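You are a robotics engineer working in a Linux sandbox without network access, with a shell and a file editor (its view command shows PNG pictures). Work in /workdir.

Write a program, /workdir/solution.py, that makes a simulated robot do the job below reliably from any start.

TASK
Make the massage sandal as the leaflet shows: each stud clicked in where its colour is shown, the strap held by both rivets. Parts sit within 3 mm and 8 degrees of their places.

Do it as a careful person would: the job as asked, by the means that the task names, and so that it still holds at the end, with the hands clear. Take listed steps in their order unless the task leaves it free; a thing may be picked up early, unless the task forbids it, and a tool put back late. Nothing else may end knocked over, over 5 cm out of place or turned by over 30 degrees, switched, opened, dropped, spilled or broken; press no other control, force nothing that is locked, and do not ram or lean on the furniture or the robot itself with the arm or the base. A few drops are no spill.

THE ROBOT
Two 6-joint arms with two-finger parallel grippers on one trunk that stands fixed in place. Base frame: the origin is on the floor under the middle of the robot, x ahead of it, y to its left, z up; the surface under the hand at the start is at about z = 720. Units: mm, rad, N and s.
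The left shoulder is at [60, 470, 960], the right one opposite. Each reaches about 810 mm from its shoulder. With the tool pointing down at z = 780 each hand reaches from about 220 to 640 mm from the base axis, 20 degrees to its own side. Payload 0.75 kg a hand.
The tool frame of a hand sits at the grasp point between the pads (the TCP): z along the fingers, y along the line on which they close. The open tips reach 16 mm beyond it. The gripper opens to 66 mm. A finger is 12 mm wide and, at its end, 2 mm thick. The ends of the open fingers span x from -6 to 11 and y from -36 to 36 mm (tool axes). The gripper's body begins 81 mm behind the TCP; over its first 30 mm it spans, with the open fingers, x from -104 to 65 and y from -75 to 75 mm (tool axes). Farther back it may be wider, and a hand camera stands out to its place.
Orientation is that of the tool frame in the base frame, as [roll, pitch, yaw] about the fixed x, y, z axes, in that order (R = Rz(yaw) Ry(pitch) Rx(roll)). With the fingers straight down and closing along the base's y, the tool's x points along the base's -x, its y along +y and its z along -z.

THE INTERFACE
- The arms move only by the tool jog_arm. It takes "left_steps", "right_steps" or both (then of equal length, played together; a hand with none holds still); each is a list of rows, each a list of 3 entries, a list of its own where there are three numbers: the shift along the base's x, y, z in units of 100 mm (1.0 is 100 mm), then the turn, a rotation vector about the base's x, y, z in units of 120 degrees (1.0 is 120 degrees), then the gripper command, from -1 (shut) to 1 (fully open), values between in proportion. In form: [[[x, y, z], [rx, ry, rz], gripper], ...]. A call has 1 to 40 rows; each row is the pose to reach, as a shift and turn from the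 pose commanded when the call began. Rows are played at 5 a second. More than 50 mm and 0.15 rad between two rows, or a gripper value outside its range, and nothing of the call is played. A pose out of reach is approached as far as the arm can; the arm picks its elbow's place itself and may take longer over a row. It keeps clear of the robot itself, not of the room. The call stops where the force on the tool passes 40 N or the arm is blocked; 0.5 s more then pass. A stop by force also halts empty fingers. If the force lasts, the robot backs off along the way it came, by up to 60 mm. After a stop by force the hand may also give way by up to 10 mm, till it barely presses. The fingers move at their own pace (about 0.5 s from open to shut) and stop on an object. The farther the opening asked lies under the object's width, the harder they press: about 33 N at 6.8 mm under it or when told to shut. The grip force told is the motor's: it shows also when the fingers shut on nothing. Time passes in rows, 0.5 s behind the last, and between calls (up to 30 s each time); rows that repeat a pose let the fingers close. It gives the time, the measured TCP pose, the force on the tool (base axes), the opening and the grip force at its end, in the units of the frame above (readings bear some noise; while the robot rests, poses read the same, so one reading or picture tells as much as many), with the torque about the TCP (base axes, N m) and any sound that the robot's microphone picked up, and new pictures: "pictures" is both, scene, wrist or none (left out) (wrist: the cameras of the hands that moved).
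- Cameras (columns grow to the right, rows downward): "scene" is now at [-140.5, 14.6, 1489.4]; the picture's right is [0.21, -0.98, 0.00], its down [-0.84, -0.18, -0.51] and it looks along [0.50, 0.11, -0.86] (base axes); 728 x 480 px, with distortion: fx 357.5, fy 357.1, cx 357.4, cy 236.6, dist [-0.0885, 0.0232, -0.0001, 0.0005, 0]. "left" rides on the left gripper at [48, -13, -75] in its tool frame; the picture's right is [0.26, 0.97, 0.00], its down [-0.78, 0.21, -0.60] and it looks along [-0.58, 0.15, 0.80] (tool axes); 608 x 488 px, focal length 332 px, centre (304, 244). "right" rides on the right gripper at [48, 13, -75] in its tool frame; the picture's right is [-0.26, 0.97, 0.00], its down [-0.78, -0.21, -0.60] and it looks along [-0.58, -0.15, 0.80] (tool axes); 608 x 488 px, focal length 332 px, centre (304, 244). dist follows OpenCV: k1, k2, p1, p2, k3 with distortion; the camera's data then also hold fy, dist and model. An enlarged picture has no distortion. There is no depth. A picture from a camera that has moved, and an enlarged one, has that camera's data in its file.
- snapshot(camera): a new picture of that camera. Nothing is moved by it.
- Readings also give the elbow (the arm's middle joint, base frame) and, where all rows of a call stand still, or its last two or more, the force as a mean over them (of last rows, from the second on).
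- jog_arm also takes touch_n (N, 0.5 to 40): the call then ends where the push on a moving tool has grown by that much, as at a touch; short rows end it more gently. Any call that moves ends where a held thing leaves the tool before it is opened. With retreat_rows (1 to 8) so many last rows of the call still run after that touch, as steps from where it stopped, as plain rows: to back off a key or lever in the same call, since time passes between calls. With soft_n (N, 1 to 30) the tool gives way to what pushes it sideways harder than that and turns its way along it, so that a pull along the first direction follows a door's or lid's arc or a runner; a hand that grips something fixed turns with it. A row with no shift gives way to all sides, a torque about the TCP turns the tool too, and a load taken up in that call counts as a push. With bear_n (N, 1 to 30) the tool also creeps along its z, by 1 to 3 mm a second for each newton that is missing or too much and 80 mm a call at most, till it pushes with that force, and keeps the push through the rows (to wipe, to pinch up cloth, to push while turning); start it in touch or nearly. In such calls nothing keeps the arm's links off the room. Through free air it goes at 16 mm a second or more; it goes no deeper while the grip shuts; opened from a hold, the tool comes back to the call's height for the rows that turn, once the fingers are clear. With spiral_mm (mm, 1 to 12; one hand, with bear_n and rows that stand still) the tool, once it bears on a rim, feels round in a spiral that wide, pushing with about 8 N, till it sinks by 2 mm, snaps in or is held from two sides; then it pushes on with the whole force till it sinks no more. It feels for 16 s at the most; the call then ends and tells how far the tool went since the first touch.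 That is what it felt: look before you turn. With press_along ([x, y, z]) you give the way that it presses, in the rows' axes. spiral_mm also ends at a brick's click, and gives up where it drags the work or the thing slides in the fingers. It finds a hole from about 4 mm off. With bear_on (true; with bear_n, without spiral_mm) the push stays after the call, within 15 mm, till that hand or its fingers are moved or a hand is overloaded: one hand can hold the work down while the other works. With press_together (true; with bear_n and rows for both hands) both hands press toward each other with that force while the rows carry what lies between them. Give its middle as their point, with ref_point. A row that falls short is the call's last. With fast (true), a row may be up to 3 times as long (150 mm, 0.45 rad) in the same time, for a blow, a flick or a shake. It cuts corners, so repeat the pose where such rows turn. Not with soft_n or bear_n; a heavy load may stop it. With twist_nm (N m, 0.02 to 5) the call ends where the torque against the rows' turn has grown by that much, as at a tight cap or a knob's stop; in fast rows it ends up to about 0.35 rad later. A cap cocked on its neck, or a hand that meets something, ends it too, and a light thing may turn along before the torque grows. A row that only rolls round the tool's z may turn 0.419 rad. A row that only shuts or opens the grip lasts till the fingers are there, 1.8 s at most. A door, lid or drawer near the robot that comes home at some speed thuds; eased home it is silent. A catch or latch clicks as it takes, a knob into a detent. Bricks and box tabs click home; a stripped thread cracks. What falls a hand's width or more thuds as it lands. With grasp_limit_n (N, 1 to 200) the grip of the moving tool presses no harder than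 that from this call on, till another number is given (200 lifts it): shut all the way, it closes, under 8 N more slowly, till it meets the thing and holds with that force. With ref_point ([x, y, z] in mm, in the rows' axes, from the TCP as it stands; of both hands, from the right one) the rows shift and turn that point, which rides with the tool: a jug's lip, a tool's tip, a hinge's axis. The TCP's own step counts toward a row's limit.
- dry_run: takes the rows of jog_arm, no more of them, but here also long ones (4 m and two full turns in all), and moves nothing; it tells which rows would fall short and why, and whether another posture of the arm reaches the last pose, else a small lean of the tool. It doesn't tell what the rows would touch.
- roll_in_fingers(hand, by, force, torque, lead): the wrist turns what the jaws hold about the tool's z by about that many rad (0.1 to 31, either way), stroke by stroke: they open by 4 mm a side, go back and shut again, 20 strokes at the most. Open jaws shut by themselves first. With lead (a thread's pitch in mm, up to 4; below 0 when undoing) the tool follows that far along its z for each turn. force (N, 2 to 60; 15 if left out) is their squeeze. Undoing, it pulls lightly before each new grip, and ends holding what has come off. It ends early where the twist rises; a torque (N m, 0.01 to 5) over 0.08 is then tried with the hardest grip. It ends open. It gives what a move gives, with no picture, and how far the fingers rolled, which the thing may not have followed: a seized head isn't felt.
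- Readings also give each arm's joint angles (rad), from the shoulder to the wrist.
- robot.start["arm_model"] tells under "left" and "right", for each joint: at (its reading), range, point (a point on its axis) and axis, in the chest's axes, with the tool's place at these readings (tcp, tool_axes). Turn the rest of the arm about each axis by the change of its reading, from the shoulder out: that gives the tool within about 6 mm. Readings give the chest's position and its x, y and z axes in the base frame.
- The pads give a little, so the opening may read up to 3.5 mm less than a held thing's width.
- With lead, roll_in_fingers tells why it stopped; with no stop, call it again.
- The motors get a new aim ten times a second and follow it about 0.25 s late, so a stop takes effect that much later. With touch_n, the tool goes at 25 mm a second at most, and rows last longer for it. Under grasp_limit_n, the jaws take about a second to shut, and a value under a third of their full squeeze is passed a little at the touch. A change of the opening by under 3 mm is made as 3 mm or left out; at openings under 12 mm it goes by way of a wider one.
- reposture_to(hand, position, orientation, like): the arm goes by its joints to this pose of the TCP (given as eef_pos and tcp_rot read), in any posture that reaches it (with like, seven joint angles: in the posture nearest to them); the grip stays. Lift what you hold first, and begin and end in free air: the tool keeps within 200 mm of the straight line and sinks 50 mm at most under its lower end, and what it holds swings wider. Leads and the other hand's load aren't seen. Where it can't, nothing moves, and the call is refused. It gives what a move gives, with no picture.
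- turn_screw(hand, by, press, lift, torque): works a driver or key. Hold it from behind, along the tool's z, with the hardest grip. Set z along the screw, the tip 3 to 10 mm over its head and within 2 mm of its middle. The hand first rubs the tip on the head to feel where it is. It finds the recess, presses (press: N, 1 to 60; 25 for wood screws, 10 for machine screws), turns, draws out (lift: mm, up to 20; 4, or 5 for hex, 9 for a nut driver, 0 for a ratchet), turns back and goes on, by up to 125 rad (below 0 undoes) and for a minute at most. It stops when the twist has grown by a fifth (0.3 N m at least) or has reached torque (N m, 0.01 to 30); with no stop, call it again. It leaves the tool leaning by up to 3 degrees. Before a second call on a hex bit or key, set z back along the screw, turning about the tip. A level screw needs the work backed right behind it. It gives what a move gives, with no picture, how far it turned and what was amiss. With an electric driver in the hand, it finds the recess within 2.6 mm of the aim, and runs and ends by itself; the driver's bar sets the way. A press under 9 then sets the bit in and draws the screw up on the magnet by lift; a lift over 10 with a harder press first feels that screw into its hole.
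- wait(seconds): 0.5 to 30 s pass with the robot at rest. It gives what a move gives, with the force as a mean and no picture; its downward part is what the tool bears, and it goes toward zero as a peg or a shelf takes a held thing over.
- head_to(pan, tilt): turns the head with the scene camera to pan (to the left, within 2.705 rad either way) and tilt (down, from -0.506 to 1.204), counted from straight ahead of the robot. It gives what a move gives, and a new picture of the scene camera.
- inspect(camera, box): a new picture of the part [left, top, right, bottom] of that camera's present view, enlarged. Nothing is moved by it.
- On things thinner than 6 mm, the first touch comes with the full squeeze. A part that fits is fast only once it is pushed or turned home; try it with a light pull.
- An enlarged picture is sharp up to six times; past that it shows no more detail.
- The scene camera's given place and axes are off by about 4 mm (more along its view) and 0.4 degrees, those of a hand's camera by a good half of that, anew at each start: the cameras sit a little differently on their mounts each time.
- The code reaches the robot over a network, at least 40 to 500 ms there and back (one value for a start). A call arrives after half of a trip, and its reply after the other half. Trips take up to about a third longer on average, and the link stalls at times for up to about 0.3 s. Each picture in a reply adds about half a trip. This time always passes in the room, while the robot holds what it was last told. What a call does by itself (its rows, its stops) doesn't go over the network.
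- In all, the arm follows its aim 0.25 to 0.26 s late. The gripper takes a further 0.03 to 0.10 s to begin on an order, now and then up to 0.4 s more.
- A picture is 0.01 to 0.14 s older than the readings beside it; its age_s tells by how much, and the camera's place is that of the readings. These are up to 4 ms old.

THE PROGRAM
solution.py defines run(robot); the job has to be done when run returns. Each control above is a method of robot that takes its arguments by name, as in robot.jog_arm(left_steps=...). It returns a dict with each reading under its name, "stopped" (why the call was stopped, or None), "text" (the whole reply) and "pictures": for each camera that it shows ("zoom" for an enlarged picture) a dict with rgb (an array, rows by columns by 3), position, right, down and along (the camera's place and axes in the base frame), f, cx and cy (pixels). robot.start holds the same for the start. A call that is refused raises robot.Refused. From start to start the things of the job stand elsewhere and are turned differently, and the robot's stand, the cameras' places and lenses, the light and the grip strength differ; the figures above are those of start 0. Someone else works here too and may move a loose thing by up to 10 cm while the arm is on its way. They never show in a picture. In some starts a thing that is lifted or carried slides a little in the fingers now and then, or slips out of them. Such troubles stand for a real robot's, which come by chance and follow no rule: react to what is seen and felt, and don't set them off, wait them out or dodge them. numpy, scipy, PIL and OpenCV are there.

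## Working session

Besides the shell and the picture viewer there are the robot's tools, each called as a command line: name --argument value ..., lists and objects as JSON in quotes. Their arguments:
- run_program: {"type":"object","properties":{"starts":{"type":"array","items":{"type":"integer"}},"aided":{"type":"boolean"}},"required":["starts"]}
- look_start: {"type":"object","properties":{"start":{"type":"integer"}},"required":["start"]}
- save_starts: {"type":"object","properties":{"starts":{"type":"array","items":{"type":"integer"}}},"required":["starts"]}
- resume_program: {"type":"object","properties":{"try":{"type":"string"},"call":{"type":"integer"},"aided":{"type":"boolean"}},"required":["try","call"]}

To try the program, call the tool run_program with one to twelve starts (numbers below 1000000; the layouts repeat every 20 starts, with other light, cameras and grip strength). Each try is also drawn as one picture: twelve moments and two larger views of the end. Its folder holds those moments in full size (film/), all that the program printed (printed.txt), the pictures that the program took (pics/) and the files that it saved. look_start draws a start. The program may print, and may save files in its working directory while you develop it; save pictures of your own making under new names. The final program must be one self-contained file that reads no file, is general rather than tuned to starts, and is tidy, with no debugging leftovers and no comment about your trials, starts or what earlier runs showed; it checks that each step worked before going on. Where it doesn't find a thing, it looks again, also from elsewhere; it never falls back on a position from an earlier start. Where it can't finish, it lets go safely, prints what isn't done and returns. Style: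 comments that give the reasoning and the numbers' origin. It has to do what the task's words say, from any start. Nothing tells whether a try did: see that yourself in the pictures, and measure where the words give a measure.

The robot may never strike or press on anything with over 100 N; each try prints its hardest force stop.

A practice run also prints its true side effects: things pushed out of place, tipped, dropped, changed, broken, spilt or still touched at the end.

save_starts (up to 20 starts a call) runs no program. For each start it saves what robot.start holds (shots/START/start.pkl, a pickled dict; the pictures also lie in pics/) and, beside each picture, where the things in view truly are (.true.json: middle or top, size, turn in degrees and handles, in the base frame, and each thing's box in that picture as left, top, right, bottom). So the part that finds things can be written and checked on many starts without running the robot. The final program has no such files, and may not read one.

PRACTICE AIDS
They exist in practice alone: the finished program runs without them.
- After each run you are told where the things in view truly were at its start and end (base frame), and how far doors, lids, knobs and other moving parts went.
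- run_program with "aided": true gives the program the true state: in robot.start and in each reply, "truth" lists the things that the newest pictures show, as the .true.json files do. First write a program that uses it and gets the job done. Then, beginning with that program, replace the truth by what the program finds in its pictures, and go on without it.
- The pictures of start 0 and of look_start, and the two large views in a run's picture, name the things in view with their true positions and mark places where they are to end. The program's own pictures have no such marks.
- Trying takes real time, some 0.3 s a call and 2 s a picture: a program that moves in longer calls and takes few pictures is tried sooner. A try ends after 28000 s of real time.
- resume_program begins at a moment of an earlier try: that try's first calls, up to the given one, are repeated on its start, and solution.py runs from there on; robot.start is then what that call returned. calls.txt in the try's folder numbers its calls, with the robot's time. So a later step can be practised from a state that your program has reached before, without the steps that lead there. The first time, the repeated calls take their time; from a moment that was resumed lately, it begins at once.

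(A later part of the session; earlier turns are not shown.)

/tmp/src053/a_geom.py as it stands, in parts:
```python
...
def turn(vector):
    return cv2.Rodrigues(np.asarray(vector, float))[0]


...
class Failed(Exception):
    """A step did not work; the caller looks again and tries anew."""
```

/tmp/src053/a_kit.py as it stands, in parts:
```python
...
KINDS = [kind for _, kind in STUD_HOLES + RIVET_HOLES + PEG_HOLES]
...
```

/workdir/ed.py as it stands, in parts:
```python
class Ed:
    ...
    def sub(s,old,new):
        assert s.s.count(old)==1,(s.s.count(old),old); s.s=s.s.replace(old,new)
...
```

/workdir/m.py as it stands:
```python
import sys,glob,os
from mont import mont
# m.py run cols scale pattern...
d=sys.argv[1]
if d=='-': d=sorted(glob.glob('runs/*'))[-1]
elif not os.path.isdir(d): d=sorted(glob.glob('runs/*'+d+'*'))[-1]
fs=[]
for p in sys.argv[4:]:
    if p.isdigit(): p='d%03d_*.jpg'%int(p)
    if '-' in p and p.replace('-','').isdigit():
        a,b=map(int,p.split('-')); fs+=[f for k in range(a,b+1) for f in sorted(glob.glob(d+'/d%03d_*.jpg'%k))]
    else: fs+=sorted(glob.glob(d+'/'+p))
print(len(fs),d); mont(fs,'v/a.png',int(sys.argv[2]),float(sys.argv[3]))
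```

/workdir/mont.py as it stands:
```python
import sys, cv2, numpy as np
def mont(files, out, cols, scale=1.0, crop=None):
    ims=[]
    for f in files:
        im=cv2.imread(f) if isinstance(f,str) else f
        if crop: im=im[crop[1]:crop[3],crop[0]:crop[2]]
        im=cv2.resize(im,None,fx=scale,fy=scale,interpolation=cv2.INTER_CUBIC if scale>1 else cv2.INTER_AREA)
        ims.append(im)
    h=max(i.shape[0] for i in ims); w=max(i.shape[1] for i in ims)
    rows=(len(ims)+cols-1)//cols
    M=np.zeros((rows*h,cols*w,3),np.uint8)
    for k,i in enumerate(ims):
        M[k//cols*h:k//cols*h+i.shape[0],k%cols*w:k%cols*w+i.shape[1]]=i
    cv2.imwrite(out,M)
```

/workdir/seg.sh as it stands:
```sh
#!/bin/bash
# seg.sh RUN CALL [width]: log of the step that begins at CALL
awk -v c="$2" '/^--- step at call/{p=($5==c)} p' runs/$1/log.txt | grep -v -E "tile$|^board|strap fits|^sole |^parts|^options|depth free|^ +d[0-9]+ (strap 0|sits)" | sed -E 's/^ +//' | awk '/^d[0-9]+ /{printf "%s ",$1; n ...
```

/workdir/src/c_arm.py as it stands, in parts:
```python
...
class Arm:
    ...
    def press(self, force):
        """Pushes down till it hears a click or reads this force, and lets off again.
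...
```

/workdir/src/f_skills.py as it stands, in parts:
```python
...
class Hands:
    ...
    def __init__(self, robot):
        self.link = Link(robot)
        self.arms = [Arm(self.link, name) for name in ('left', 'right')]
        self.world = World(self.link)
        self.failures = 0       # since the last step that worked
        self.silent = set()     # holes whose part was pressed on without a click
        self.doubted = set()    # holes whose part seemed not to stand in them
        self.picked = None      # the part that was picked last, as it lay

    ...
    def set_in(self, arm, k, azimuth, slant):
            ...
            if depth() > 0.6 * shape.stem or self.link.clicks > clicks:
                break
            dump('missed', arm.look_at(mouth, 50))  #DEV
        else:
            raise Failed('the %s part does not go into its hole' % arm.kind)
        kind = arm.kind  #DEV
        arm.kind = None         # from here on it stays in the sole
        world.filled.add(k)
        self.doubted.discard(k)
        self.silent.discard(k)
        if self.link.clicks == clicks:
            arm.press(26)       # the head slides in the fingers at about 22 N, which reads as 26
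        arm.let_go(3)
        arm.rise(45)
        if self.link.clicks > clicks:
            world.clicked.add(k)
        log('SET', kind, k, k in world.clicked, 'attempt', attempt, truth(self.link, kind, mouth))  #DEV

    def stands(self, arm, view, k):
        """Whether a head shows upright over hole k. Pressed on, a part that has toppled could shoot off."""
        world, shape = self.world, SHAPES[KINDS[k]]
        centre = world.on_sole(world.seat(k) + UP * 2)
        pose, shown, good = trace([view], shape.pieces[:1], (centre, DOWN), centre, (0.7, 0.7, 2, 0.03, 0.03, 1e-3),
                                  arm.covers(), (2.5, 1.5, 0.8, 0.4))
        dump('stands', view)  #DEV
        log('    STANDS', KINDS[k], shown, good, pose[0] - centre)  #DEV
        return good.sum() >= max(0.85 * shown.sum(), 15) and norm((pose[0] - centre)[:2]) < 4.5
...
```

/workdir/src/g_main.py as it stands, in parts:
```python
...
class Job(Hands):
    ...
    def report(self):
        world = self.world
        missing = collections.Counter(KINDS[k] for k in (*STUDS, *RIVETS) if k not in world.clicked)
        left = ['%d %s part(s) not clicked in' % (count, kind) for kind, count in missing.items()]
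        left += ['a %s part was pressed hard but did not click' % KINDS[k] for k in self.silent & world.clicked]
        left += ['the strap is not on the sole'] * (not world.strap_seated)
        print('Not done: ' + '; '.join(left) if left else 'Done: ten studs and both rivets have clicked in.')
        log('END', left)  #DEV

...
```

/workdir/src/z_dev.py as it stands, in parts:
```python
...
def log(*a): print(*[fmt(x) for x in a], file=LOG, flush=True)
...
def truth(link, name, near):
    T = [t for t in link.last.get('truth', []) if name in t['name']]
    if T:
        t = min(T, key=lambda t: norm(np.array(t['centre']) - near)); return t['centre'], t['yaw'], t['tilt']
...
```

```bash
cd /workdir && cat > /tmp/e1.py <<'EOF'
from ed import Ed
with Ed('src/f_skills.py') as e:
    e.sub("        self.silent = set()     # holes whose part was pressed on without a click\n",
          "        self.silent = {}        # by hole, how often its part was pressed on without a click\n")
    e.sub("""        self.doubted.discard(k)
        self.silent.discard(k)
        if self.link.clicks == clicks:
            arm.press(26)""", """        self.doubted.discard(k)
        self.silent[k] = 0
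        if self.link.clicks == clicks:
            arm.press(26)""")
    e.sub("""        if self.link.clicks > clicks:
            world.clicked.add(k)
            self.silent.discard(k)
        elif k in self.silent:      # pressed twice with all the force there is, so it may well be home
            world.clicked.add(k)
        else:
            self.silent.add(k)
            self.doubted.discard(k)
        log('PRESSED', k, k in world.clicked, k in self.silent, truth(self.link, KINDS[k], top))  #DEV
        if k not in world.clicked:
            raise Failed('a %s part did not click' % KINDS[k])
""", """        self.silent[k] = 0 if self.link.clicks > clicks else self.silent.get(k, 0) + 1
        log('PRESSED', k, not self.silent[k], self.silent[k], truth(self.link, KINDS[k], top))  #DEV
        # No two pushes are quite alike, and only a straight one takes. After six the other parts get their turn.
        if 0 < self.silent[k] < 6:
            self.doubted.discard(k)
            raise Failed('a %s part did not click' % KINDS[k])
        world.clicked.add(k)
""")
with Ed('src/g_main.py') as e:
    e.sub("for k in self.silent & world.clicked]", "for k in world.clicked if self.silent.get(k)]")
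EOF
PYTHONPATH=. python3 /tmp/e1.py && grep -n "silent" src/*.py && grep -n "def pressing" -A32 src/e_plan.py
```

```text
src/f_skills.py:18:        self.silent = {}        # by hole, how often its part was pressed on without a click
src/f_skills.py:375:        self.silent[k] = 0
src/f_skills.py:420:        self.silent[k] = 0 if self.link.clicks > clicks else self.silent.get(k, 0) + 1
src/f_skills.py:421:        log('PRESSED', k, not self.silent[k], self.silent[k], truth(self.link, KINDS[k], top))  #DEV
src/f_skills.py:423:        if 0 < self.silent[k] < 6:
src/g_main.py:57:        left += ['a %s part was pressed hard but did not click' % KINDS[k] for k in world.clicked if self.silent.get(k)]
330:    def pressing(self, top):
331-        """The best way to press on a dome with shut fingers: cost, arm, point of the tool and its axes."""
332-        found = []
333-        for arm, azimuth, tilt in itertools.product(self.arms, AZIMUTHS, TILTS[2:]):
334-            axes, point = lean(azimuth, tilt), TIP + (TIP_HALF * np.clip(tilt / 0.3, -1, 1), 0, 0)
335-            found.append((self.ground.cost(arm, top - axes @ point, axes, 0, force=45) + 4 * abs(tilt), arm, point, axes))
336-        return cheapest(found)
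337-
338-    def viewpoint(self, point, distance, arms):
339-        """An arm and a pose whose camera looks nearly straight down on a point ahead of the fingers."""
340-        found = []
341-        for arm, azimuth, tilt in itertools.product(arms, AZIMUTHS[::2], np.radians([-30, -15, 0, 15, 30])):
342-            axes = lean(azimuth, tilt)
343-            position = point - axes[:, 2] * distance
344-            sight = point - position - axes @ arm.lens.origin
345-            cost = (self.ground.cost(arm, position, axes, 40) + 3 * angle_between(sight, -UP)
346-                    + 0.2 * np.abs(arm.joints_for(position, axes) - arm.joints())[3:].max()
347-                    + 0.004 * norm(point - arm.shoulder))
348-            found.append((cost, arm, position, axes))
349-        return cheapest(found)
350-
351-    def lookout(self, arm, position, axes):
352-        """A place near this one from which the hand's camera sees enough marks of the sole."""
353-        rows, found = self.world.marks()[0], []
354-        marks = self.world.on_sole(rows[:, :3])
355-        covers = [Hull(arm.lens, points) for points in [finger_hull(side, arm.width) for side in (1, -1)]
356-                  + [piece.at(*arm.load) for piece in pieces_of(arm.kind)]]
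357-        for shift in np.r_[np.zeros((1, 3)), CIRCLE[::4] * 30, CIRCLE[::3] * 60]:
358-            place = self.ground.hover(arm, position + shift, axes, arm.width)
359-            pixels = arm.lens.project((marks - place) @ axes)
360-            seen = arm.lens.inside(pixels, 35) & np.all([cover.outside(pixels) > 30 for cover in covers], 0)
361-            rays = place + axes @ arm.lens.origin - marks
362-            rays = marks + rays / norm(rays[:, :2])[:, None] * (rows[:, 3] + np.arange(4, 100, 5)[:, None])[..., None]
```

```bash
cd /workdir && python3 sm.py 065_start3050 | sed -n 14,40p | cut -c1-220; ./seg.sh 065_start3050 744 170
```

```text
--- step at call 744 t 1408.5 cpu 96.25
hemmed set()
PICK right brass [391.0, -274.7, 736.0] [1.0, 0.02, 0.0] tool [0.64, 0.02, -0.77] angle 50.0 width 12 25
arrived right [-0.54, -0.5, -0.25] [-0.3, 0.52, -0.05]
d269 part [-2.1, -3.6, -8.6] [1.0, 0.04, -0.04] [58.0, 44.0] [51.0, 44.0]
miss [-0.92, -0.41, -1.58] [-1.9, -0.8, 1.8]
d270 part [0.32, -1.53, -0.36] [1.0, 0.04, -0.05] [58.0, 42.0] [57.0, 42.0]
ease [1.7, 0.6, 4.1] [-0.4, 17.5, -7.0, -2.9, 5.2, 3.1] [-10.2, -4.9, 18.0]
d271 part [0.09, -0.09, -0.6] [1.0, 0.04, -0.04] [58.0, 42.0] [56.0, 42.0]
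TOUCH brass -0.96 -8.49 [-1.9, -0.3, 2.9]
grip miss [-2.36, 0.97, -2.07] False
ease [-2.47, -2.11, -2.41] [-0.5, 30.7, 0.0, -56.6, 26.2, 63.6] [0.7, -1.7, 2.4]
ease [0.14, 0.75, 1.3] [-0.7, 14.9, 0.0, -48.2, 24.7, 53.8] [1.2, 0.5, 1.4]
d272 part [2.2, 0.8, -8.4] [1.0, 0.04, -0.04] [59.0, 41.0] [57.0, 41.0]
TOUCH brass -0.94 -7.52 [-2.1, -0.3, 4.1]
grip miss [-0.26, 0.38, -0.03] False
squeeze 3 0.0
squeeze 10 0.0
squeeze 200 0.0
[shut] 1452.9 [372.4, -274.8, 743.2] F [0.6, 0.4, 2.3] w 0.0  
FAILED the fingers missed a brass part
```

```bash
cd /workdir && python3 sm.py 065_start3050 | cut -c1-1500; sed -n 60,235p src/f_skills.py
```

```text
== runs/065_start3050
@0 l bl(283,249,736) a-100 lay | @33 l bl(426,309,745) a20 SET9 | @99 strap l lay | @124 tow++++ | @155 r ye(457,-254,738) a50 SET1 | @196 l ye(290,343,738) a50 SET6 silent | @236 PRESSED 6 True False ([331.0, 95.0, 756.0], 74.0, 0) | @262 r bl(430,-160,745) a20 SET2 | @302 r re(532,-182,739) a20 SET0 | @348 l re(426,258,745) a20 SET3 silent | @387 PRESSED 3 True False ([363.0, 19.0, 756.0], -137.0, 0) | @417 l re(477,341,739) a20 SET7 | @457 l bl(325,238,736) a-100 lay | @488 l bl(409,172,736) a50 SET5 try1 | @542 l ye(472,219,738) a-120 lay | @567 l ye(460,172,738) a50 SET4 | @607 r ye(541,-237,738) a100 lay | @632 l ye(375,-106,738) a50 felt SET8 silent | @679 PRESSED 8 True False ([321.0, 135.0, 756.0], 60.0, 0) | @705 strap l | @744 r br(391,-274,736) a50 FAILED the fingers missed a brass part | @770 r br(390,-274,736) a50 FAILED the fingers missed a brass part | @799 r br(360,-134,736) a-50 lay | @829 r br(402,-104,736) a50 SET11 | @872 r br(391,-273,736) a-100 FAILED the fingers do not get round a brass part | @897 r br(391,-274,736) a90 FAILED the fingers do not get round a brass part | @924 r br(391,-273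,736) a-120 FAILED the fingers missed a brass part | @948 r br(391,-272,736) a50 FAILED the fingers missed a brass part | @975 r br(390,-275,736) a-49 w22 lay | @1004 r br(399,-108,736) a50 SET10 | @1046 END []
        arm.line(position + UP * (TABLE + 15 - (position + arm.bulk(arm.width) @ axes.T)[:, 2].min()))
        arm.bear(3, 4)
        arm.let_go(8)
        arm.rise(45)

    # -------------------------------------------------------- looking with a hand
    def blob_of(self, arm, part):
        """A part's whole patch in an enlarged picture of the hand's camera."""
        point, width = part.middle, 110
        for _ in range(2):
            view = arm.look_at(point, width)
            blob = nearest_blob(view, part, arm.fingers(), width)
            if not blob:
                dump('noblob', view)  #DEV
                width = 170
                continue
            if view.inside(blob.rim, 3).all():
                return blob
            point = view.origin + view.ray(blob.middle) * view.depth(point)
        raise Failed('a %s part is not where it was' % part.kind)

    def examine(self, part):
        """Looks at a part from above to learn what it is and how it rests."""
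        world, planner = self.world, self.planner(doubt=part.failures)
        cost, arm, position, axes = planner.viewpoint(part.middle, 100, [a for a in self.arms if not a.kind])
        if cost == np.inf:
            raise Failed('a %s part is out of reach' % part.kind)
        arm.opening = 40
        self.travel(arm, position, axes, planner)
        blob = self.blob_of(arm, part)
        # Seen from straight above, brass may be as bright as plastic; then size and shape decide.
        fits = [(*blob.identify(kind, resting_axes(), blob.view.depth(part.middle), 20), kind)
                for kind in SHAPES if TINTS[kind] == TINTS[part.kind]]
        flaw, _, axis, part.kind = min(fits, key=lambda fit: fit[0] + 0.4 * (fit[3] != blob.kind(part.kind))
                                       + abs(fit[1][2] - part.middle[2]) / 50)
        log('    kinds', [(f[3], round(float(f[0]), 2)) for f in fits], blob.kind(part.kind))  #DEV
        dump('examine %s %.2f' % (part.kind, flaw), blob.view, part.shape.at(_, axis))  #DEV
        if flaw > 2.5:
            raise Failed('what looked like a %s part is none' % part.kind)
        if abs(axis[2]) > 0.95 or abs(axis[2]) < 0.2:
            axis = unit(axis * ((0, 0, 1) if abs(axis[2]) > 0.5 else (1, 1, 0)))
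        level = world.level_under(part.middle, blob.on_wood())
        sunk = level > BOARD and axis[2] == -1
        part.rest(axis, level, part.shape.stem * sunk)
        log('examine', part.kind, flaw, part.centre, axis, level, 'seen-off', _ - part.centre, truth(self.link, part.kind, part.centre))  #DEV
        for k in world.open_holes(part.kind) if axis[2] == -1 else ():
            off = norm(np.cross(world.seated_part(k).middle - part.middle, unit(part.ray)))
            if off < 7 and (k in STUDS or world.strap_seated):
                world.parts.remove(part)
                world.filled.add(k)

    def sight_part(self, arm, part, first, touching=False):
        """Corrects the arm's pose by a part, and the part's heading by what is seen.

        Fingertips that touch what it lies on tell its distance better than its size does."""
        shape, blob = part.shape, self.blob_of(arm, part) if first else None
        view = blob.view if first else arm.look_at(part.middle, 55)

        def fit(centre, axis):
            return trace([view], shape.pieces, (centre, axes_along(axis)), centre,
                         np.r_[np.full(3, 4 if first else 1.5), 0.04, 0.04, 1e-3], arm.fingers(), (2.5, 1.5, 0.8, 0.4, 0.3))

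        fits = [] if first else [fit(part.centre, part.axis)]
        if not first and fits[0][2].sum() < 0.75 * fits[0][1].sum():    # play in the joints can shift the hand by 6 mm
            blob = nearest_blob(view, part, arm.fingers(), 14)
        if blob:
            centre = blob.align(shape, part.axis, view.depth(part.middle), 12 if first else 3)
            fits.append(fit(*blob.fit(shape, centre, part.axis, 4 if first else 2, 0.06)))
            if fits[-1][2].sum() < 0.75 * fits[-1][1].sum():    # where it mirrors wood, a part loses its colour
                fits.append(fit(view.origin + view.ray(blob.middle) * view.depth(part.middle) + part.centre - part.middle,
                                part.axis))
        (centre, axes), shown, good = max(fits, key=lambda f: f[2].sum())
        dump('part', view, arm.fingers())  #DEV
        log('    part', centre - part.centre, axes[:, 2], shown, good)  #DEV
        if shown.sum() < 30 and not first:      # the fingers hide it
            return
        if good.sum() < max(0.25 * shown.sum(), 15):
            raise Failed('the %s part does not look as it should' % part.kind)
        seen, true = centre - axes[:, 2] * 4, part.centre - part.axis * 4
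        if touching: log('    TOUCH', part.kind, unit(seen - view.origin)[2], seen[2] - (lowest_tip(*arm.pose()) + true[2] - part.level), arm.read('force'))  #DEV
        if touching and unit(seen - view.origin)[2] < -0.6:
            seen = view.on_level(view.project(seen), lowest_tip(*arm.pose()) + true[2] - part.level)
        arm.correct(seen, true)
        if abs(part.axis[2]) < 0.95:
            part.axis = rz(azimuth_of(axes[:, 2]) - azimuth_of(part.axis)) @ part.axis

    def sight_held(self, arm, view=None):
        """Finds how a part sits in the fingers. They centre it, but it may slide and swing."""
        shape, (centre, axes) = SHAPES[arm.kind], arm.held()
        view = view or arm.look_at(centre + axes[:, 2] * 2, 50)
        tool = arm.pose()[1]
        near = arm.fingers([-arm.side])
        fits = []
        # Seen end on, with its stem hidden, only a large swing shows.
        end_on = angle_between(centre - view.origin, axes[:, 2]) < 0.35
        swings = (0, 0.5, -0.5, 0.8, -0.8) if end_on else (0, 0.25, -0.25, 0.5, -0.5)
        for slide, swing in itertools.product((0, 3, 6), swings):
            middle = arm.place_of((arm.load[0] - arm.load[1][:, 2] * (5 + slide)) * (1, 0, 1))
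            start = tool @ ry(hold_angle(tool, axes[:, 2]) + swing)
            fits.append(trace([view], shape.pieces, (middle + start[:, 2] * 5, start), middle,
                              (1.5, 0.3, 1.5, *((0.003, 0.003) if end_on else (0.025, 0.12)), 1e-3), near, (2.5, 1.5, 0.8, 0.4, 0.3)))
            # Moved toward the camera or away from it, its outline is much the same. A move has to show clearly.
            pose, shown, good = max(fits, key=lambda f: f[2].sum() - 20 * angle_between(f[0][1][:, 2], axes[:, 2])
                                    - 1.5 * norm(f[0][0] - centre))
            if good.sum() > 0.88 * shown.sum():
                break
        # Its size tells its distance only to a millimetre or two, so that stays unless it has moved.
        old, new = centre + axes[:, 2] * shape.stem, pose[0] + pose[1][:, 2] * shape.stem
        kept = view.origin + (new - view.origin) * view.depth(old) / view.depth(new)
        log('    depth free-kept', view.depth(new) - view.depth(old), 'moved', norm(kept - old), angle_between(axes[:, 2], pose[1][:, 2]))  #DEV
        if norm(kept - old) < 1.5 and angle_between(axes[:, 2], pose[1][:, 2]) < 0.12:
            pose = pose[0] + kept - new, pose[1]
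        arm.set_held(pose)
        dump('held', view, near)  #DEV
        log('    held', arm.load[0], np.degrees(hold_angle(tool, pose[1][:, 2])), arm.load[1][1, 2], shown, good, len(fits))  #DEV
        if good.sum() < 0.35 * shown[0]:        # the stem may be in its hole
            raise Failed('the %s part in the hand does not look as it should' % arm.kind)

    def sight_sole(self, arm, local, first, close=None):
        """Corrects the arm's pose by the holes and studs round a point of the sole."""
        world, point, view = self.world, self.world.on_sole(local), arm.look()
        (marks, pieces), hidden = world.marks(), arm.covers()

        def fit(pose):
            return trace([view] + [close] * bool(close), pieces, pose, pose[0] + pose[1] @ local,
                         np.repeat((1.5, 0.015), 3), hidden, (2, 1.2, 0.6, 0.4))

        fits = [] if first else [fit(world.sole)]
        if first or fits[0][2].sum() < 0.55 * fits[0][1].sum():
            spots = find_spots(view, 2 * int(7 * view.scale(point)) + 1, hidden)
            pose, seen = match_spots(view, spots, marks, world.sole, point, np.repeat((8, 0.05) if first else (4, 0.03), 3))
            log('    spots', len(spots), [int(m) for m in seen])  #DEV
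            # Any two spots fit some pose. They count only if the rims bear them out.
            fits += [f for f in [fit(pose)] if len(seen) > 2 or len(seen) == 2 and f[2].sum() > 0.6 * f[1].sum()]
        if not fits:
            dump('nosole', view, dots=spots)  #DEV
            raise Failed('the sole is not where it was')
        pose, shown, good = max(fits, key=lambda f: f[2].sum())
        dump('sole', view, hidden[:2])  #DEV
        log('    sole', pose[0] + pose[1] @ local - point, np.degrees(turn_vector(pose[1] @ world.sole[1].T)), shown.sum(), good.sum())  #DEV
        if shown.sum() < 70 and good.sum() < 30 and not first:      # the hand hides it
            return
        if good.sum() < max(0.4 * shown.sum(), 25):
            raise Failed('the sole does not look as it should')
        arm.correct(pose[0] + pose[1] @ local, point, world.sole[1] @ pose[1].T)

    def come_over_sole(self, arm, local, position, axes, planner):
        """Goes to hover over a pose of the tool, by way of a place that has a good view of the sole."""
        lookout, above = planner.lookout(arm, position, axes), planner.ground.hover(arm, position, axes, arm.width)
        self.travel(arm, lookout, axes, planner)
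        self.sight_sole(arm, local, True)
        if norm(lookout - above) > 10:
            arm.line(np.r_[above[:2], max(above[2], lookout[2])], axes)

    # -------------------------------------------------------- studs and rivets
    def grip(self, part, grasp, planner):
        """Comes down over a part, looking as it goes, and shuts the fingers on it."""
        arm, axes, point, planned = grasp.arm, grasp.axes, grasp.point, part.axis
        # A small head that lies flat slips from under tips that are 2 mm too high, so they feel for the board.
        touching = lowest_tip(part.centre - axes @ point, axes) < part.level + 1

        def aligned():
            return rz(azimuth_of(part.axis) - azimuth_of(planned)) @ axes

        def miss():
            return norm((part.centre - arm.place_of(point)) @ aligned() * (1, 0.5, 0.8))

        arm.opening = 50        # at first the hand may be 15 mm off, and a finger must not hide the part
        self.travel(arm, planner.ground.hover(arm, part.centre - axes @ point, axes, arm.opening), axes, planner)
        self.sight_part(arm, part, True)
        arm.opening = grasp.opening
        arm.bring(point, part.centre + UP * 14, aligned(), 3, pace=15)
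        self.sight_part(arm, part, False)
        for attempt in range(3):
            arm.line(part.centre + UP * 7 - aligned() @ point, aligned(), pace=15)
            for height in (3.5, 0):
```

```bash
cd /workdir && grep -n "^--- step\|^PICK\|FAILED\|TOUCH\|grip miss\|^SET" runs/065_start3050/log.txt | sed -n '/call 744/,$p' | cut -c1-170; python3 m.py runs/065_start3050 4 0.6 269 270 271 272
```

```text
1126:--- step at call 744 t 1408.5 cpu 96.25
1137:PICK right brass [391.0, -274.7, 736.0] [1.0, 0.02, 0.0] tool [0.64, 0.02, -0.77] angle 50.0 width 12 25
1147:    TOUCH brass -0.96 -8.49 [-1.9, -0.3, 2.9]
1148:    grip miss [-2.36, 0.97, -2.07] False
1153:    TOUCH brass -0.94 -7.52 [-2.1, -0.3, 4.1]
1154:    grip miss [-0.26, 0.38, -0.03] False
1159:FAILED the fingers missed a brass part
1160:--- step at call 770 t 1456.3 cpu 98.56
1175:PICK right brass [390.9, -274.8, 736.0] [1.0, 0.02, 0.0] tool [0.64, 0.01, -0.77] angle 50.0 width 12 25
1186:    TOUCH brass -0.95 -7.96 [3.6, 2.6, 4.0]
1187:    grip miss [-2.17, 1.5, -1.69] False
1192:    TOUCH brass -0.94 -7.48 [-1.5, -0.1, 6.2]
1193:    grip miss [0.01, 0.43, 0.11] False
1198:FAILED the fingers missed a brass part
1199:--- step at call 799 t 1518.2 cpu 105.36
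1214:PICK right brass [360.9, -134.7, 736.0] [0.99, -0.17, -0.0] tool [0.63, -0.11, -0.77] angle -50.0 width 12 25
1225:    TOUCH brass -0.39 0.4 [-3.1, -2.0, 6.2]
1226:    grip miss [-0.63, -0.21, -0.16] False
1241:--- step at call 829 t 1585.6 cpu 116.54
1256:PICK right brass [402.0, -104.2, 736.0] [0.87, -0.5, 0.0] tool [0.56, -0.32, -0.77] angle 50.0 width 12 25
1267:    TOUCH brass -0.95 1.26 [-3.4, -2.1, 6.3]
1268:    grip miss [0.28, 0.29, 0.09] False
1305:SET brass 11 True attempt 0 ([390.0, 79.0, 756.0], -33.0, 0)
1306:--- step at call 872 t 1668.8 cpu 119.46
1316:PICK right brass [391.8, -273.3, 736.0] [1.0, 0.02, 0.0] tool [-0.17, -0.0, -0.98] angle -100.0 width 12 25
1327:    grip miss [-0.8, 0.2, 5.8] True
1331:    grip miss [-1.2, -0.0, 6.2] True
1336:    grip miss [2.1, -1.5, 6.4] True
1337:FAILED the fingers do not get round a brass part
1338:--- step at call 897 t 1712.0 cpu 121.6
1352:PICK right brass [391.0, -274.8, 736.0] [1.0, 0.02, 0.0] tool [0.0, 0.0, -1.0] angle 90.0 width 12 25
1363:    grip miss [-0.9, 0.8, 5.5] True
1367:    grip miss [0.7, 0.4, 5.4] True
1372:    grip miss [0.8, -0.1, 5.8] True
1373:FAILED the fingers do not get round a brass part
1374:--- step at call 924 t 1765.0 cpu 126.63
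1388:PICK right brass [391.6, -273.3, 736.0] [1.0, 0.02, 0.0] tool [-0.5, -0.01, -0.87] angle -120.0 width 12 25
1399:    TOUCH brass -0.99 -8.38 [2.1, -0.3, 0.8]
1400:    grip miss [0.36, 0.87, -0.56] False
1405:FAILED the fingers missed a brass part
1406:--- step at call 948 t 1820.6 cpu 131.92
1420:PICK right brass [391.9, -272.0, 736.0] [1.0, 0.02, 0.0] tool [0.64, 0.01, -0.77] angle 50.0 width 12 25
1431:    TOUCH brass -0.96 -7.92 [-0.4, 0.5, 2.4]
1432:    grip miss [-2.02, 1.45, -1.85] False
1437:    TOUCH brass -0.94 -7.01 [0.5, 1.2, 4.3]
1438:    grip miss [0.38, 0.38, 0.38] False
1443:FAILED the fingers missed a brass part
1444:--- step at call 975 t 1874.9 cpu 137.03
1458:PICK right brass [390.2, -275.0, 736.0] [1.0, 0.01, -0.0] tool [-0.0, 0.64, -0.77] angle -49.88 width 22 32
1469:    TOUCH brass -0.4 0.45 [-3.3, -3.0, 6.8]
1470:    grip miss [-0.22, -0.77, -1.38] False
1479:--- step at call 1004 t 1946.8 cpu 143.5
1493:PICK right brass [399.7, -108.8, 736.0] [1.0, -0.03, 0.0] tool [0.64, -0.02, -0.77] angle 50.0 width 12 25
1504:    TOUCH brass -0.95 1.6 [-4.0, -4.7, 6.6]
1505:    grip miss [0.34, -0.87, 0.13] False
1542:SET brass 10 True attempt 0 ([326.0, 34.0, 756.0], -61.0, 0)
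1543:--- step at call 1046 t 2025.2 cpu 145.82
4 runs/065_start3050
```

View /workdir/v/a.png

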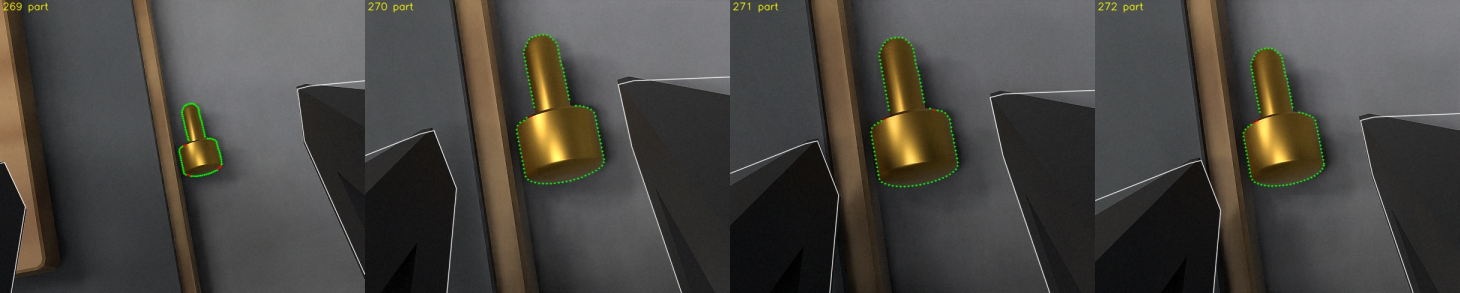

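```bash
cd /workdir && cat src/d_world.py
```

```text
# ---------------------------------------------------------------- what is where
class Chart:
    """A grid over the table, seen from above; rows run along x."""

    corner, cell, shape = np.array([120.0, -900.0]), 2.0, (380, 900)
    points = np.stack(np.meshgrid(corner[0] + cell * np.arange(shape[0]),
                                  corner[1] + cell * np.arange(shape[1]), indexing='ij'), -1)

    @classmethod
    def index(cls, points):
        cells = np.clip(np.rint((points[..., :2] - cls.corner) / cls.cell), 0, np.array(cls.shape) - 1).astype(int)
        return cells[..., 0], cells[..., 1]

    @classmethod
    def fill(cls, image, polygon, value):
        corners = (polygon[:, 1::-1] - cls.corner[::-1]) / cls.cell
        return cv2.fillPoly(image, [np.int32(corners * 16)], float(value), shift=4)

    @classmethod
    def of(cls, view, image, z):
        """An image of the view's size, laid out on the grid as if all in it were at height z."""
        pixels = view.project(np.dstack([cls.points, np.full(cls.shape, z)]))
        return view.sample(pixels, image) * view.inside(pixels)

    @classmethod
    def best_fit(cls, image, polygons, yaws, allowed):
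        """Where a pattern of (polygon, weight) agrees best with the image: score, place and yaw."""
        best = (-np.inf,)
        reach = int(max(norm(polygon[:, :2]).max() for polygon, _ in polygons) / cls.cell) + 1
        padded = np.pad(image, reach).astype(np.float32)
        for yaw in yaws:
            pattern = np.zeros((2 * reach + 1,) * 2, np.float32)
            for polygon, weight in polygons:
                cv2.fillPoly(pattern, [np.int32(((polygon @ rz(yaw).T)[:, 1::-1] / cls.cell + reach) * 16)],
                             float(weight), shift=4)
            score = np.where(allowed, cv2.matchTemplate(padded, pattern, cv2.TM_CCORR), -np.inf)
            cell = np.unravel_index(score.argmax(), cls.shape)
            best = max(best, (score[cell] / pattern.clip(0).sum(), cls.points[cell], yaw), key=lambda b: b[0])
        return best


def plan_of(points):
    """The convex outline of points as seen from above."""
    return points[cv2.convexHull(points[:, :2].astype(np.float32), returnPoints=False)[:, 0]]


def rectangle(xs, ys):
    return plan_of(box(xs, ys, (0,)))


def within(polygon, point):
    """How far a point lies inside a polygon, seen from above (outside: below 0)."""
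    return cv2.pointPolygonTest(polygon[:, :2].astype(np.float32), (float(point[0]), float(point[1])), True)


class Part:
    """A stud or rivet. The scene camera tells on which ray it is, a hand camera how it rests."""

    def __init__(self, kind, middle, ray, level):
        self.kind, self.middle, self.ray, self.level = kind, middle, ray, level
        self.centre = self.axis = None
        self.failures = 0

    @property
    def shape(self):
        return SHAPES[self.kind]

    def rest(self, axis, level, sunk=0.0):
        """Moves the head's middle along the ray to the height that this way of resting gives."""
        inward = axis * self.shape.height * 0.45
        z = level + self.shape.rest_height(axis) - sunk - inward[2]
        self.middle = self.middle + self.ray * (z - self.middle[2]) / self.ray[2]
        self.centre, self.axis, self.level = self.middle + inward, axis, level
        return self

    def solids(self):
        if self.axis is None:       # it may stand or lie, with its stem any way
            return [self.middle + CIRCLE * (self.shape.radius + 6) + UP * 12]
        return self.shape.at(self.centre, self.axis)


# Three enlarged pictures show the board and the table round it: their middles and the y that each is for.
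TILES = [(np.array([30, y, BOARD]), low, high) for y, low, high in ((-300, -640, -150), (0, -150, 150), (300, 150, 640))]


class World:
    """The kit as the scene camera sees it."""

    def __init__(self, link):
        self.link = link
        self.board = self.sole = self.strap = None      # poses: place and axes
        self.parts = []                                 # the loose ones
        self.filled, self.clicked = set(), set()        # numbers of holes
        self.hemmed = set()                             # those that are better filled early
        self.strap_seated = False
        self.stranded = False                           # no way was found from any part to its hole
        self.missed = []                                # the tool's poses at grips that failed
        self.pan = self.wide = None                     # of the head, and its whole view
        self.nearer = np.zeros(3)                       # how far the scene camera is off its given place

    # -------------------------------------------------------- the model
    def on_board(self, points):
        return self.board[0] + points @ self.board[1].T

    def on_sole(self, points):
        return self.sole[0] + points @ self.sole[1].T

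    @staticmethod
    def seat(k):
        """Where the head's underside rests at hole k, in the sole frame."""
        return HOLES[k] + UP * (FOOT if k in RIVETS else 0)

    def seated_part(self, k):
        return Part(KINDS[k], self.on_sole(self.seat(k) + UP * 5), -UP, SOLE).rest(
            -UP, self.on_sole(self.seat(k))[2], SHAPES[KINDS[k]].stem)

    def studs_in(self):
        return set(STUDS) <= self.clicked

    def open_holes(self, kind=None):
        return [k for k in (*STUDS, *RIVETS) if k not in self.filled and kind in (None, KINDS[k])]

    def marks(self):
        """What a picture of the sole shows: rows for match_spots and pieces for trace."""
        rows, pieces = [], []
        for k, kind in enumerate(KINDS):
            if k in self.filled:
                shape = SHAPES[kind]
                rows.append((*self.seat(k) + UP * shape.height * 0.46, shape.radius * 1.03,
                             COLOURS.index(kind.replace('brass', 'yellow'))))
                lift = 0 if k in self.clicked else 1
                pieces.append(Piece(shape.at(self.seat(k) + UP * lift, -UP)[0], kind))
            elif k in STUDS or not self.strap_seated:
                rows.append((*HOLES[k], HOLE_RADII[k], 0))
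                pieces.append(self.rim(k))
            elif k in RIVETS:
                pieces.append(self.rim(k))
        return np.array(rows), pieces + [Piece(piece.points, None) for piece in STRAP[:16]] * self.strap_seated

    def rim(self, k):
        """The rim of hole k, or of the hole in the lug over it."""
        if k in RIVETS and self.strap_seated:
            return Piece(self.seat(k) + CIRCLE * LUG_HOLE, 'dark', solid=False)
        return Piece(HOLES[k] + CIRCLE * HOLE_RADII[k], 'dark', solid=False)

    def level_under(self, point, on_wood):
        if on_wood:
            return SOLE if within(self.on_sole(SOLE_EDGE), point) > -12 else RACK
        return BOARD if np.all(np.abs((point - self.board[0]) @ self.board[1])[:2] < BOARD_HALF + 3) else TABLE

    def on_the_brink(self, part):
        """Whether a part lies so near the board's front edge that it could roll off to the floor at any time."""
        return (part.level == BOARD and (part.axis is None or abs(part.axis[2]) < 0.5)
                and (part.middle - self.board[0]) @ self.board[1][:, 0] < 10 - BOARD_HALF[0])

    def heights(self, without=(), later=()):
        """A chart of the tops of all things but those named or given, and of studs in the holes to be filled later."""
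        chart = np.full(Chart.shape, TABLE, np.float32)
        for xs, ys, height in CLUTTER:
            Chart.fill(chart, self.on_board(rectangle(xs, ys)), TABLE + height)
        chart[Chart.points[..., 0] < PLINTH_FRONT] = PLINTH_TOP
        for part in self.parts:     # where a part lies, there is no clutter
            Chart.fill(chart, part.middle + CIRCLE * 30, TABLE)
        Chart.fill(chart, self.on_board(rectangle(*np.outer(BOARD_HALF, (-1, 1)))), BOARD)
        solids = [self.on_board(rack) for rack in RACKS]
        solids += [points for part in self.parts if part not in without for points in part.solids()]
        if 'sole' not in without:
            Chart.fill(chart, self.on_sole(SOLE_EDGE), SOLE)
            solids += [self.seated_part(k).solids()[0] for k in {*self.filled, *later} if k not in without]
        if self.strap is not None and 'strap' not in without and not (self.strap_seated and 'sole' in without):
            solids += [piece.at(*self.strap) for piece in STRAP]
        for points in sorted(solids, key=lambda points: points[:, 2].max()):
            top = Chart.fill(np.zeros_like(chart), plan_of(points), points[:, 2].max())
            np.maximum(chart, top, out=chart)
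        return chart

    # -------------------------------------------------------- looking
    def aim_head(self, pan):
        """At this tilt the board, 0.95 m off, is in the middle of the picture."""
        if pan != self.pan:
            self.pan, self.wide = pan, View(self.link.call('head_to', pan=pan, tilt=0.8)['pictures']['scene'])

    def zoom(self, point, width):
        reply = self.link.call('inspect', camera='scene', box=self.wide.zoom_box(point, width))
        return View(reply['pictures']['zoom'], -self.nearer)

    def survey(self, doubt=0):
        """Finds everything anew. The arms must be out of the way."""
        view = self.zoom(np.array([450.0, 0, BOARD]) if self.board is None else self.board[0] + UP * BOARD, 1300)
        self.find_board(view)
        tiles = [self.zoom(self.on_board(middle), 600) for middle, _, _ in TILES]
        self.fit_board(tiles[::2], [view, *tiles])
        self.find_sole(view)
        self.strap_seated = bool(self.filled & set(RIVETS)) or self.studs_in() and self.strap_sits()
        if self.strap_seated:
            self.strap = self.sole
        else:
            self.find_strap(view, doubt)
        self.find_parts(tiles)

    def find_board(self, view):
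        """By its two wooden racks and its wooden margin, with grey round them."""
        half = np.outer(BOARD_HALF, (-1, 1))
        pattern = [(rectangle(*half) - (15, 0, 0), 0.7), (rectangle(*half * 0.97) - (15, 0, 0), 0)]
        for rack in RACKS:
            middle = rack.mean(0)
            pattern += [(middle + (plan_of(rack) - middle) * 1.45, -0.8), (plan_of(rack) - (7, 0, 0), 0),
                        (plan_of(rack), 1)]
        score, place, yaw = Chart.best_fit(Chart.of(view, view.mask('wood'), RACK), pattern,
                                           np.radians(np.arange(-8, 8.1, 1)), Chart.points[..., 0] < 600)
        if score < 0.3:
            raise Failed('the board is not in sight')
        self.board = np.r_[place, 0], rz(yaw)

    def fit_board(self, ends, views):
        """More exactly by the free holes of the racks. Their spacing also tells the camera's true distance."""
        seen = [view.on_level(spot[:2], RACK) for view in ends for spot in find_holes(view, 15) if spot[2] < 6]
        seen, middle = np.reshape(seen, (-1, 1, 3)), self.board[0] + UP * RACK
        spots, holes = np.nonzero(norm(seen - self.on_board(RACK_HOLES)) < 12)

        def residuals(x):
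            position, axes = shifted(self.board, self.board[0], x[:6])
            return (position + RACK_HOLES[holes] @ axes.T * (1 + x[6]) - seen[spots, 0])[:, :2].ravel() / 0.5

        x, _ = solve(residuals, np.zeros(7), np.array([3, 3, 1e-3, 1e-6, 1e-6, 0.01, 0.01]))
        self.board, step = shifted(self.board, self.board[0], x[:6]), (middle - views[0].origin) * x[6]
        self.nearer = self.nearer + step
        for view in views:
            view.origin = view.origin + step
        log('board', len(spots), self.board[0], np.degrees(azimuth_of(self.board[1][:, 0])), self.nearer, np.abs(_).max(initial=0) / 2)  #DEV

    def find_sole(self, view):
        """By its outline, and then exactly by its holes and studs."""
        wood = view.mask('wood').astype(np.uint8)
        for rack in RACKS:
            Hull(view, self.on_board(rack)).paint(wood, value=0)
        pattern = [(SOLE_EDGE * (1.15, 1.4, 0), -0.7), (SOLE_EDGE * (1.04, 1.12, 0), 0), (SOLE_EDGE, 1)]
        chart, near = Chart.of(view, wood, SOLE - 10), norm(Chart.points - self.board[0][:2]) < 260
        score, place, yaw = Chart.best_fit(chart, pattern, np.radians(np.arange(0, 180, 6)), near)
        if score < 0.25:
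            raise Failed('the sole is not in sight')
        # The outline does not tell heel from toe for sure; the holes do.
        self.fit_sole(np.zeros(3), np.r_[place, SOLE], (yaw, yaw + np.pi), 12, 5)

    def fit_sole(self, local, point, yaws, leeway, least):
        """By at least so many marks, given how it may be turned and, within leeway, where one of its points is."""
        poses = [(point - rz(yaw) @ local, rz(yaw)) for yaw in yaws]
        middle = np.mean([position for position, _ in poses], 0)
        view = self.zoom(middle, 400)
        spots = find_spots(view, 2 * int(6 * view.scale(middle)) + 1)
        spots = spots[norm(view.on_level(spots[:, :2], SOLE) - middle) < 160]
        pose, seen = max((match_spots(view, spots, self.marks()[0], pose, point, (leeway, leeway, 1, 0.02, 0.03, 0.1))
                          for pose in poses), key=lambda match: len(match[1]))
        log('sole', len(seen), len(spots), pose[0], np.degrees(turn_vector(pose[1])), truth(self.link, 'sole', middle))  #DEV
        if len(seen) < least:
            dump('nosole', view, dots=spots)  #DEV
            raise Failed('the holes of the sole are not in sight')
        self.sole = view.on_level(view.project(pose[0]), SOLE), rz(azimuth_of(pose[1][:, 0]))

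    def strap_sits(self):
        """Whether the strap's outline is just where it is with all pegs in their holes."""
        view = self.zoom(self.on_sole(STRAP_MIDDLE), 220)
        pose, shown, good = trace([view], STRAP, self.sole, self.on_sole(STRAP_MIDDLE), (3, 3, 1, 0.04, 0.04, 0.04),
                                  reaches=(3, 2, 1))
        # Its distance is told too poorly to count. A peg beside its hole shows at least 4 mm off.
        off = norm(view.project(pose[0] + HOLES[PEGS] @ pose[1].T) - view.project(self.on_sole(HOLES[PEGS])))
        off = off.max() / view.scale(pose[0])
        dump('sits %.2f %.1f' % (good.sum() / shown.sum(), off), view)  #DEV
        return bool(good.sum() > 0.3 * shown.sum() and off < 3)

    def find_strap(self, wide, doubt=0):
        """Tries the darkest places of its size in turn, beginning where it last was."""
        allowed = Chart.fill(np.zeros(Chart.shape, np.float32), self.on_board(rectangle((-165, 200), (-620, 620))), 1)
        for xs, ys, _ in CLUTTER:
            Chart.fill(allowed, self.on_board(rectangle(xs, ys)), 0)
        board = self.on_board(box(range(-120, 121, 20), range(-300, 301, 20), (BOARD,)))
        grey = np.median(wide.sample(wide.project(board)[None]).max(2))
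        dark = cv2.GaussianBlur(Chart.of(wide, darkness(wide, grey), BOARD + 25) * allowed, (0, 0), 20 / Chart.cell)
        if self.strap is not None:
            dark[norm(Chart.points - self.strap[0][:2]) < 80] *= 2
        for _ in range(3):
            middle = np.r_[Chart.points[np.unravel_index(dark.argmax(), Chart.shape)], BOARD + 25]
            dark[norm(Chart.points - middle[:2]) < 70] = 0
            view = self.zoom(middle, 320)
            # Upright, its true pose scores over 1 and a wrong one about 0. With no seam in sight,
            # a toppled pose scores about 0.7 even if it is wrong, so that is tried last.
            # While things go wrong, the bar between the two is moved to and fro.
            bar = (0.6, 0.6, 0.1, 0.9)[doubt % 4]
            score, pose = search_strap(view, darkness(view, grey), middle, self.strap, False)
            if score < bar:
                score, pose = max((score, pose), search_strap(view, darkness(view, grey), middle, self.strap, True),
                                  key=lambda found: found[0])
            dump('strap %.2f' % score, view, [p.at(*pose) for p in STRAP[-4:]])  #DEV
            if score > min(bar, 0.4):
                self.strap = self.dropped(view, *pose)
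                log('strap', self.strap[0] + self.strap[1] @ [22.2, 0, 26], np.degrees(turn_vector(self.strap[1])), truth(self.link, 'strap', middle))  #DEV
                return
        self.strap = None

    def dropped(self, view, position, axes):
        """The strap's size tells its distance less well than the height of what it rests on does."""
        ground, middle = self.heights(['strap', *self.parts]), position + axes @ STRAP_MIDDLE
        points = np.concatenate([piece.at(position, axes) for piece in STRAP])
        for z in np.arange(SOLE + 80, TABLE, -0.5):
            shift = view.on_level(view.project(middle), z) - middle
            if np.any(points[:, 2] + shift[2] < ground[Chart.index(points + shift)] - 1.5):
                break
        return position + shift, axes

    def find_parts(self, tiles):
        """Finds the loose studs and rivets, and those that stand in the sole."""
        found = []
        for view, (middle, low, high) in zip(tiles, TILES):
            scale = view.scale(self.on_board(middle))
            for colour in ('red', 'yellow', 'blue'):
                for blob in find_blobs(view, colour, scale):
                    local = (view.on_level(blob.middle, BOARD + 10) - self.board[0]) @ self.board[1]
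                    if low <= local[1] < high and -190 < local[0] < 300:
                        found.append((blob, blob.kind(colour), local))
            dump('tile', view, dots=[(*b.middle, 14) for b, _, _ in found if b.view is view])  #DEV
        # The arch may hide a rivet from here. The hand that presses it home checks that it stands.
        filled, loose = self.clicked | (self.filled & set(RIVETS)), []
        for blob, kind, local in found:
            view, shape = blob.view, SHAPES[kind]
            holes = {k for k in self.filled if TINTS[KINDS[k]] == TINTS[kind] and norm(
                view.on_level(blob.middle, SOLE + self.seat(k)[2] + 6)[:2] - self.on_sole(HOLES[k])[:2]) < 8}
            if holes:
                filled |= holes
                continue
            low = view.on_level(blob.middle, BOARD + 9)
            rack_top = view.on_level(blob.middle, RACK + 6)
            if within(self.on_sole(SOLE_EDGE), low) > -3:
                level = SOLE
            elif (norm(self.on_board(RACK_HOLES)[:, :2] - rack_top[:2]).min() < 9
                  or max(within(plan_of(self.on_board(rack)), low) for rack in RACKS) > 0):
                level = RACK
            else:
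                level = self.level_under(low, False)
            middle = view.on_level(blob.middle, level + 9)
            # Clutter has these colours too, but seldom a stud's outline, and it lies off the board.
            likeness = max(blob.overlap(shape, blob.align(shape, axis, view.depth(middle), 40), axis)
                           for axis in resting_axes()[:26:2])
            doubt = 1 - likeness + np.maximum(np.abs(local[:2]) - BOARD_HALF, 0).max() / 600
            # What is known of a part holds as long as it has not moved.
            same = [part for part in self.parts if TINTS[part.kind] == TINTS[kind]
                    and norm(view.project(part.middle) - blob.middle) < 2 * blob.scale]
            loose.append((doubt, same[0] if same else Part(kind, middle, view.ray(blob.middle), level)))
        loose = [part for doubt, part in sorted(loose, key=lambda p: p[0]) if doubt < 0.62]
        self.filled, self.parts = filled, []
        for kinds in (('red',), ('blue',), ('yellow', 'brass')):
            self.parts += [part for part in loose if part.kind in kinds][:sum(len(self.open_holes(k)) for k in kinds)]
        log('parts', [(p.kind[:2], *p.middle.astype(int).tolist()) for p in self.parts], 'filled', self.filled)  #DEV


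def darkness(view, grey):
    """From 0 to 1: how much darker than the board's grey each place is. The strap is half as bright."""
    return np.clip((0.85 - cv2.GaussianBlur(view.rgb.max(2), (0, 0), 0.8) / grey) / 0.3, 0, 1)


def search_strap(view, dark, middle, known, toppled):
    """The strap within 45 mm of this place: how well its outline and seams fit, and its pose."""
    scale = 0.7 if toppled else 1.2     # px a mm in the search
    shrink, reach, size = scale / view.scale(middle), int(45 * scale), int(85 * scale)
    corner = np.rint(view.project(middle) * shrink).astype(int) - size
    to_seams = cv2.distanceTransform(1 - ridges(view, view.scale(middle)), cv2.DIST_L2, 3) / view.scale(middle)
    image = cv2.resize(np.dstack([dark, np.exp(-(to_seams / 2) ** 2)]), None, fx=shrink, fy=shrink, interpolation=cv2.INTER_AREA)
    image = cv2.warpAffine(np.float32(image), np.c_[np.eye(2), reach - corner], (2 * (reach + size) + 1,) * 2)

    def fit(axes):
        """How well, at its best place, the strap at these axes stands out dark with bright seams; and that pose."""
        position = middle - axes @ STRAP_MIDDLE
        shape, seams = np.zeros((2, 2 * size + 1, 2 * size + 1), np.float32)
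        for piece in STRAP:
            pixels = view.project(piece.at(position, axes)) * shrink - corner
            cv2.fillConvexPoly(shape, cv2.convexHull(np.int32(pixels * 16)), 1, shift=4)
        pixels = view.project(position + STITCHES.reshape(-1, 3)[facing(view, (position, axes))] @ axes.T) * shrink - corner
        seams[tuple(np.rint(pixels).astype(int).T[::-1])] = 12 * scale ** 2     # a stitch counts as 12 square mm
        score = cv2.matchTemplate(image, np.dstack([shape - cv2.GaussianBlur(shape, (0, 0), 5 * scale) * 0.85, seams]), cv2.TM_CCORR)
        shift = (np.array(np.unravel_index(score.argmax(), score.shape))[::-1] - reach) / shrink
        return (score.max() - 0.06 * shape.sum() - 0.3 * seams.sum(),
                position + view.on_level(view.project(middle) + shift, middle[2]) - middle, axes)

    def best(fits, count):
        """Front and back look much alike, so the best fits of several sorts are kept."""
        kept = []
        for found in sorted(fits, key=lambda found: -found[0]):
            if len(kept) < count and all(norm(turn_vector(found[2].T @ other[2])) > 0.5 for other in kept):
                kept.append(found)
        return kept

    def on_seams(pose, pivot, spread):
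        """The pose that lays its stitches on the seams, and by how much those found outweigh those missed."""
        stitches = STITCHES.reshape(-1, 3)[facing(view, pose)]

        def residuals(x):
            position, axes = shifted(pose, pivot, x)
            return map_coordinates(to_seams, view.project(position + stitches @ axes.T).T[::-1], order=1, cval=9) / 0.4

        x, misses = solve(residuals, np.zeros(6), spread * min(1, 0.01 + (len(stitches) / 50) ** 2))
        return shifted(pose, pivot, x), (misses < 1.5).sum() - 0.6 * len(misses)

    def refine(pose):
        """The seams tell upright from toppled, and the lugs front from back."""
        pivot = pose[0] + pose[1] @ STRAP_MIDDLE
        spread = np.array((4, 4, 4, 0.1, 0.1, 0.1) if toppled else (4, 4, 1, 0.04, 0.04, 0.08))
        pose = pose if toppled else on_seams(pose, pivot, spread)[0]
        for reaches in ((5, 3), (3, 2, 1))[not toppled:]:
            pose = trace([view], STRAP, pose, pivot, spread, reaches=reaches)[0]
        pose, stitches = on_seams(pose, pivot, spread)
        pose, shown, good = trace([view], STRAP, pose, pivot, spread / 5, reaches=(2, 1))
        return good.sum() / max(shown.sum(), 1) + stitches / 40 + (good - 0.3 * shown)[LUGS].sum() / 60, *pose

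    def around(axes, step):
        return [turn(d) @ axes for d in np.r_[np.eye(3), -np.eye(3)] * step]

    # It rests on its pegs, or else on either edge, either side or its top.
    stances = [ry(1.5), ry(-1.25), turn((1.5, 0, 0)), turn((-1.5, 0, 0)), ry(2.95)] if toppled else [np.eye(3)]
    fits = [fit(rz(yaw) @ axes) for yaw in np.radians(np.arange(0, 360, 10)) for axes in stances]
    for step in (0.25, 0.15, 0.1) if toppled else ():       # it may be propped on something
        fits = [best([found, *map(fit, around(found[2], step))], 1)[0] for found in best(fits, 16)]
    poses = [found[1:] for found in best(fits, 8 if toppled else 3)]
    if known is not None and (known[1][2, 2] < 0.85) == toppled and norm(known[0] + known[1] @ STRAP_MIDDLE - middle) < 55:
        poses.append(known)
    fits = [refine(pose) for pose in poses]
    for count in (4, 2) if toppled else ():                 # shadows mislead the first search, but not the edges
        fits += [refine((position + (axes - other) @ STRAP_MIDDLE, other))
                 for _, position, axes in best(fits, count) for other in around(axes, 0.25)]
    log('   strap fits', [(round(float(f[0]), 2), *np.degrees(turn_vector(f[2])).astype(int).tolist()) for f in best(fits, 4)])  #DEV
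    score, *pose = max(best(fits, 1)[0], refine(best(fits, 1)[0][1:]), key=lambda found: found[0])
    return score, pose
```

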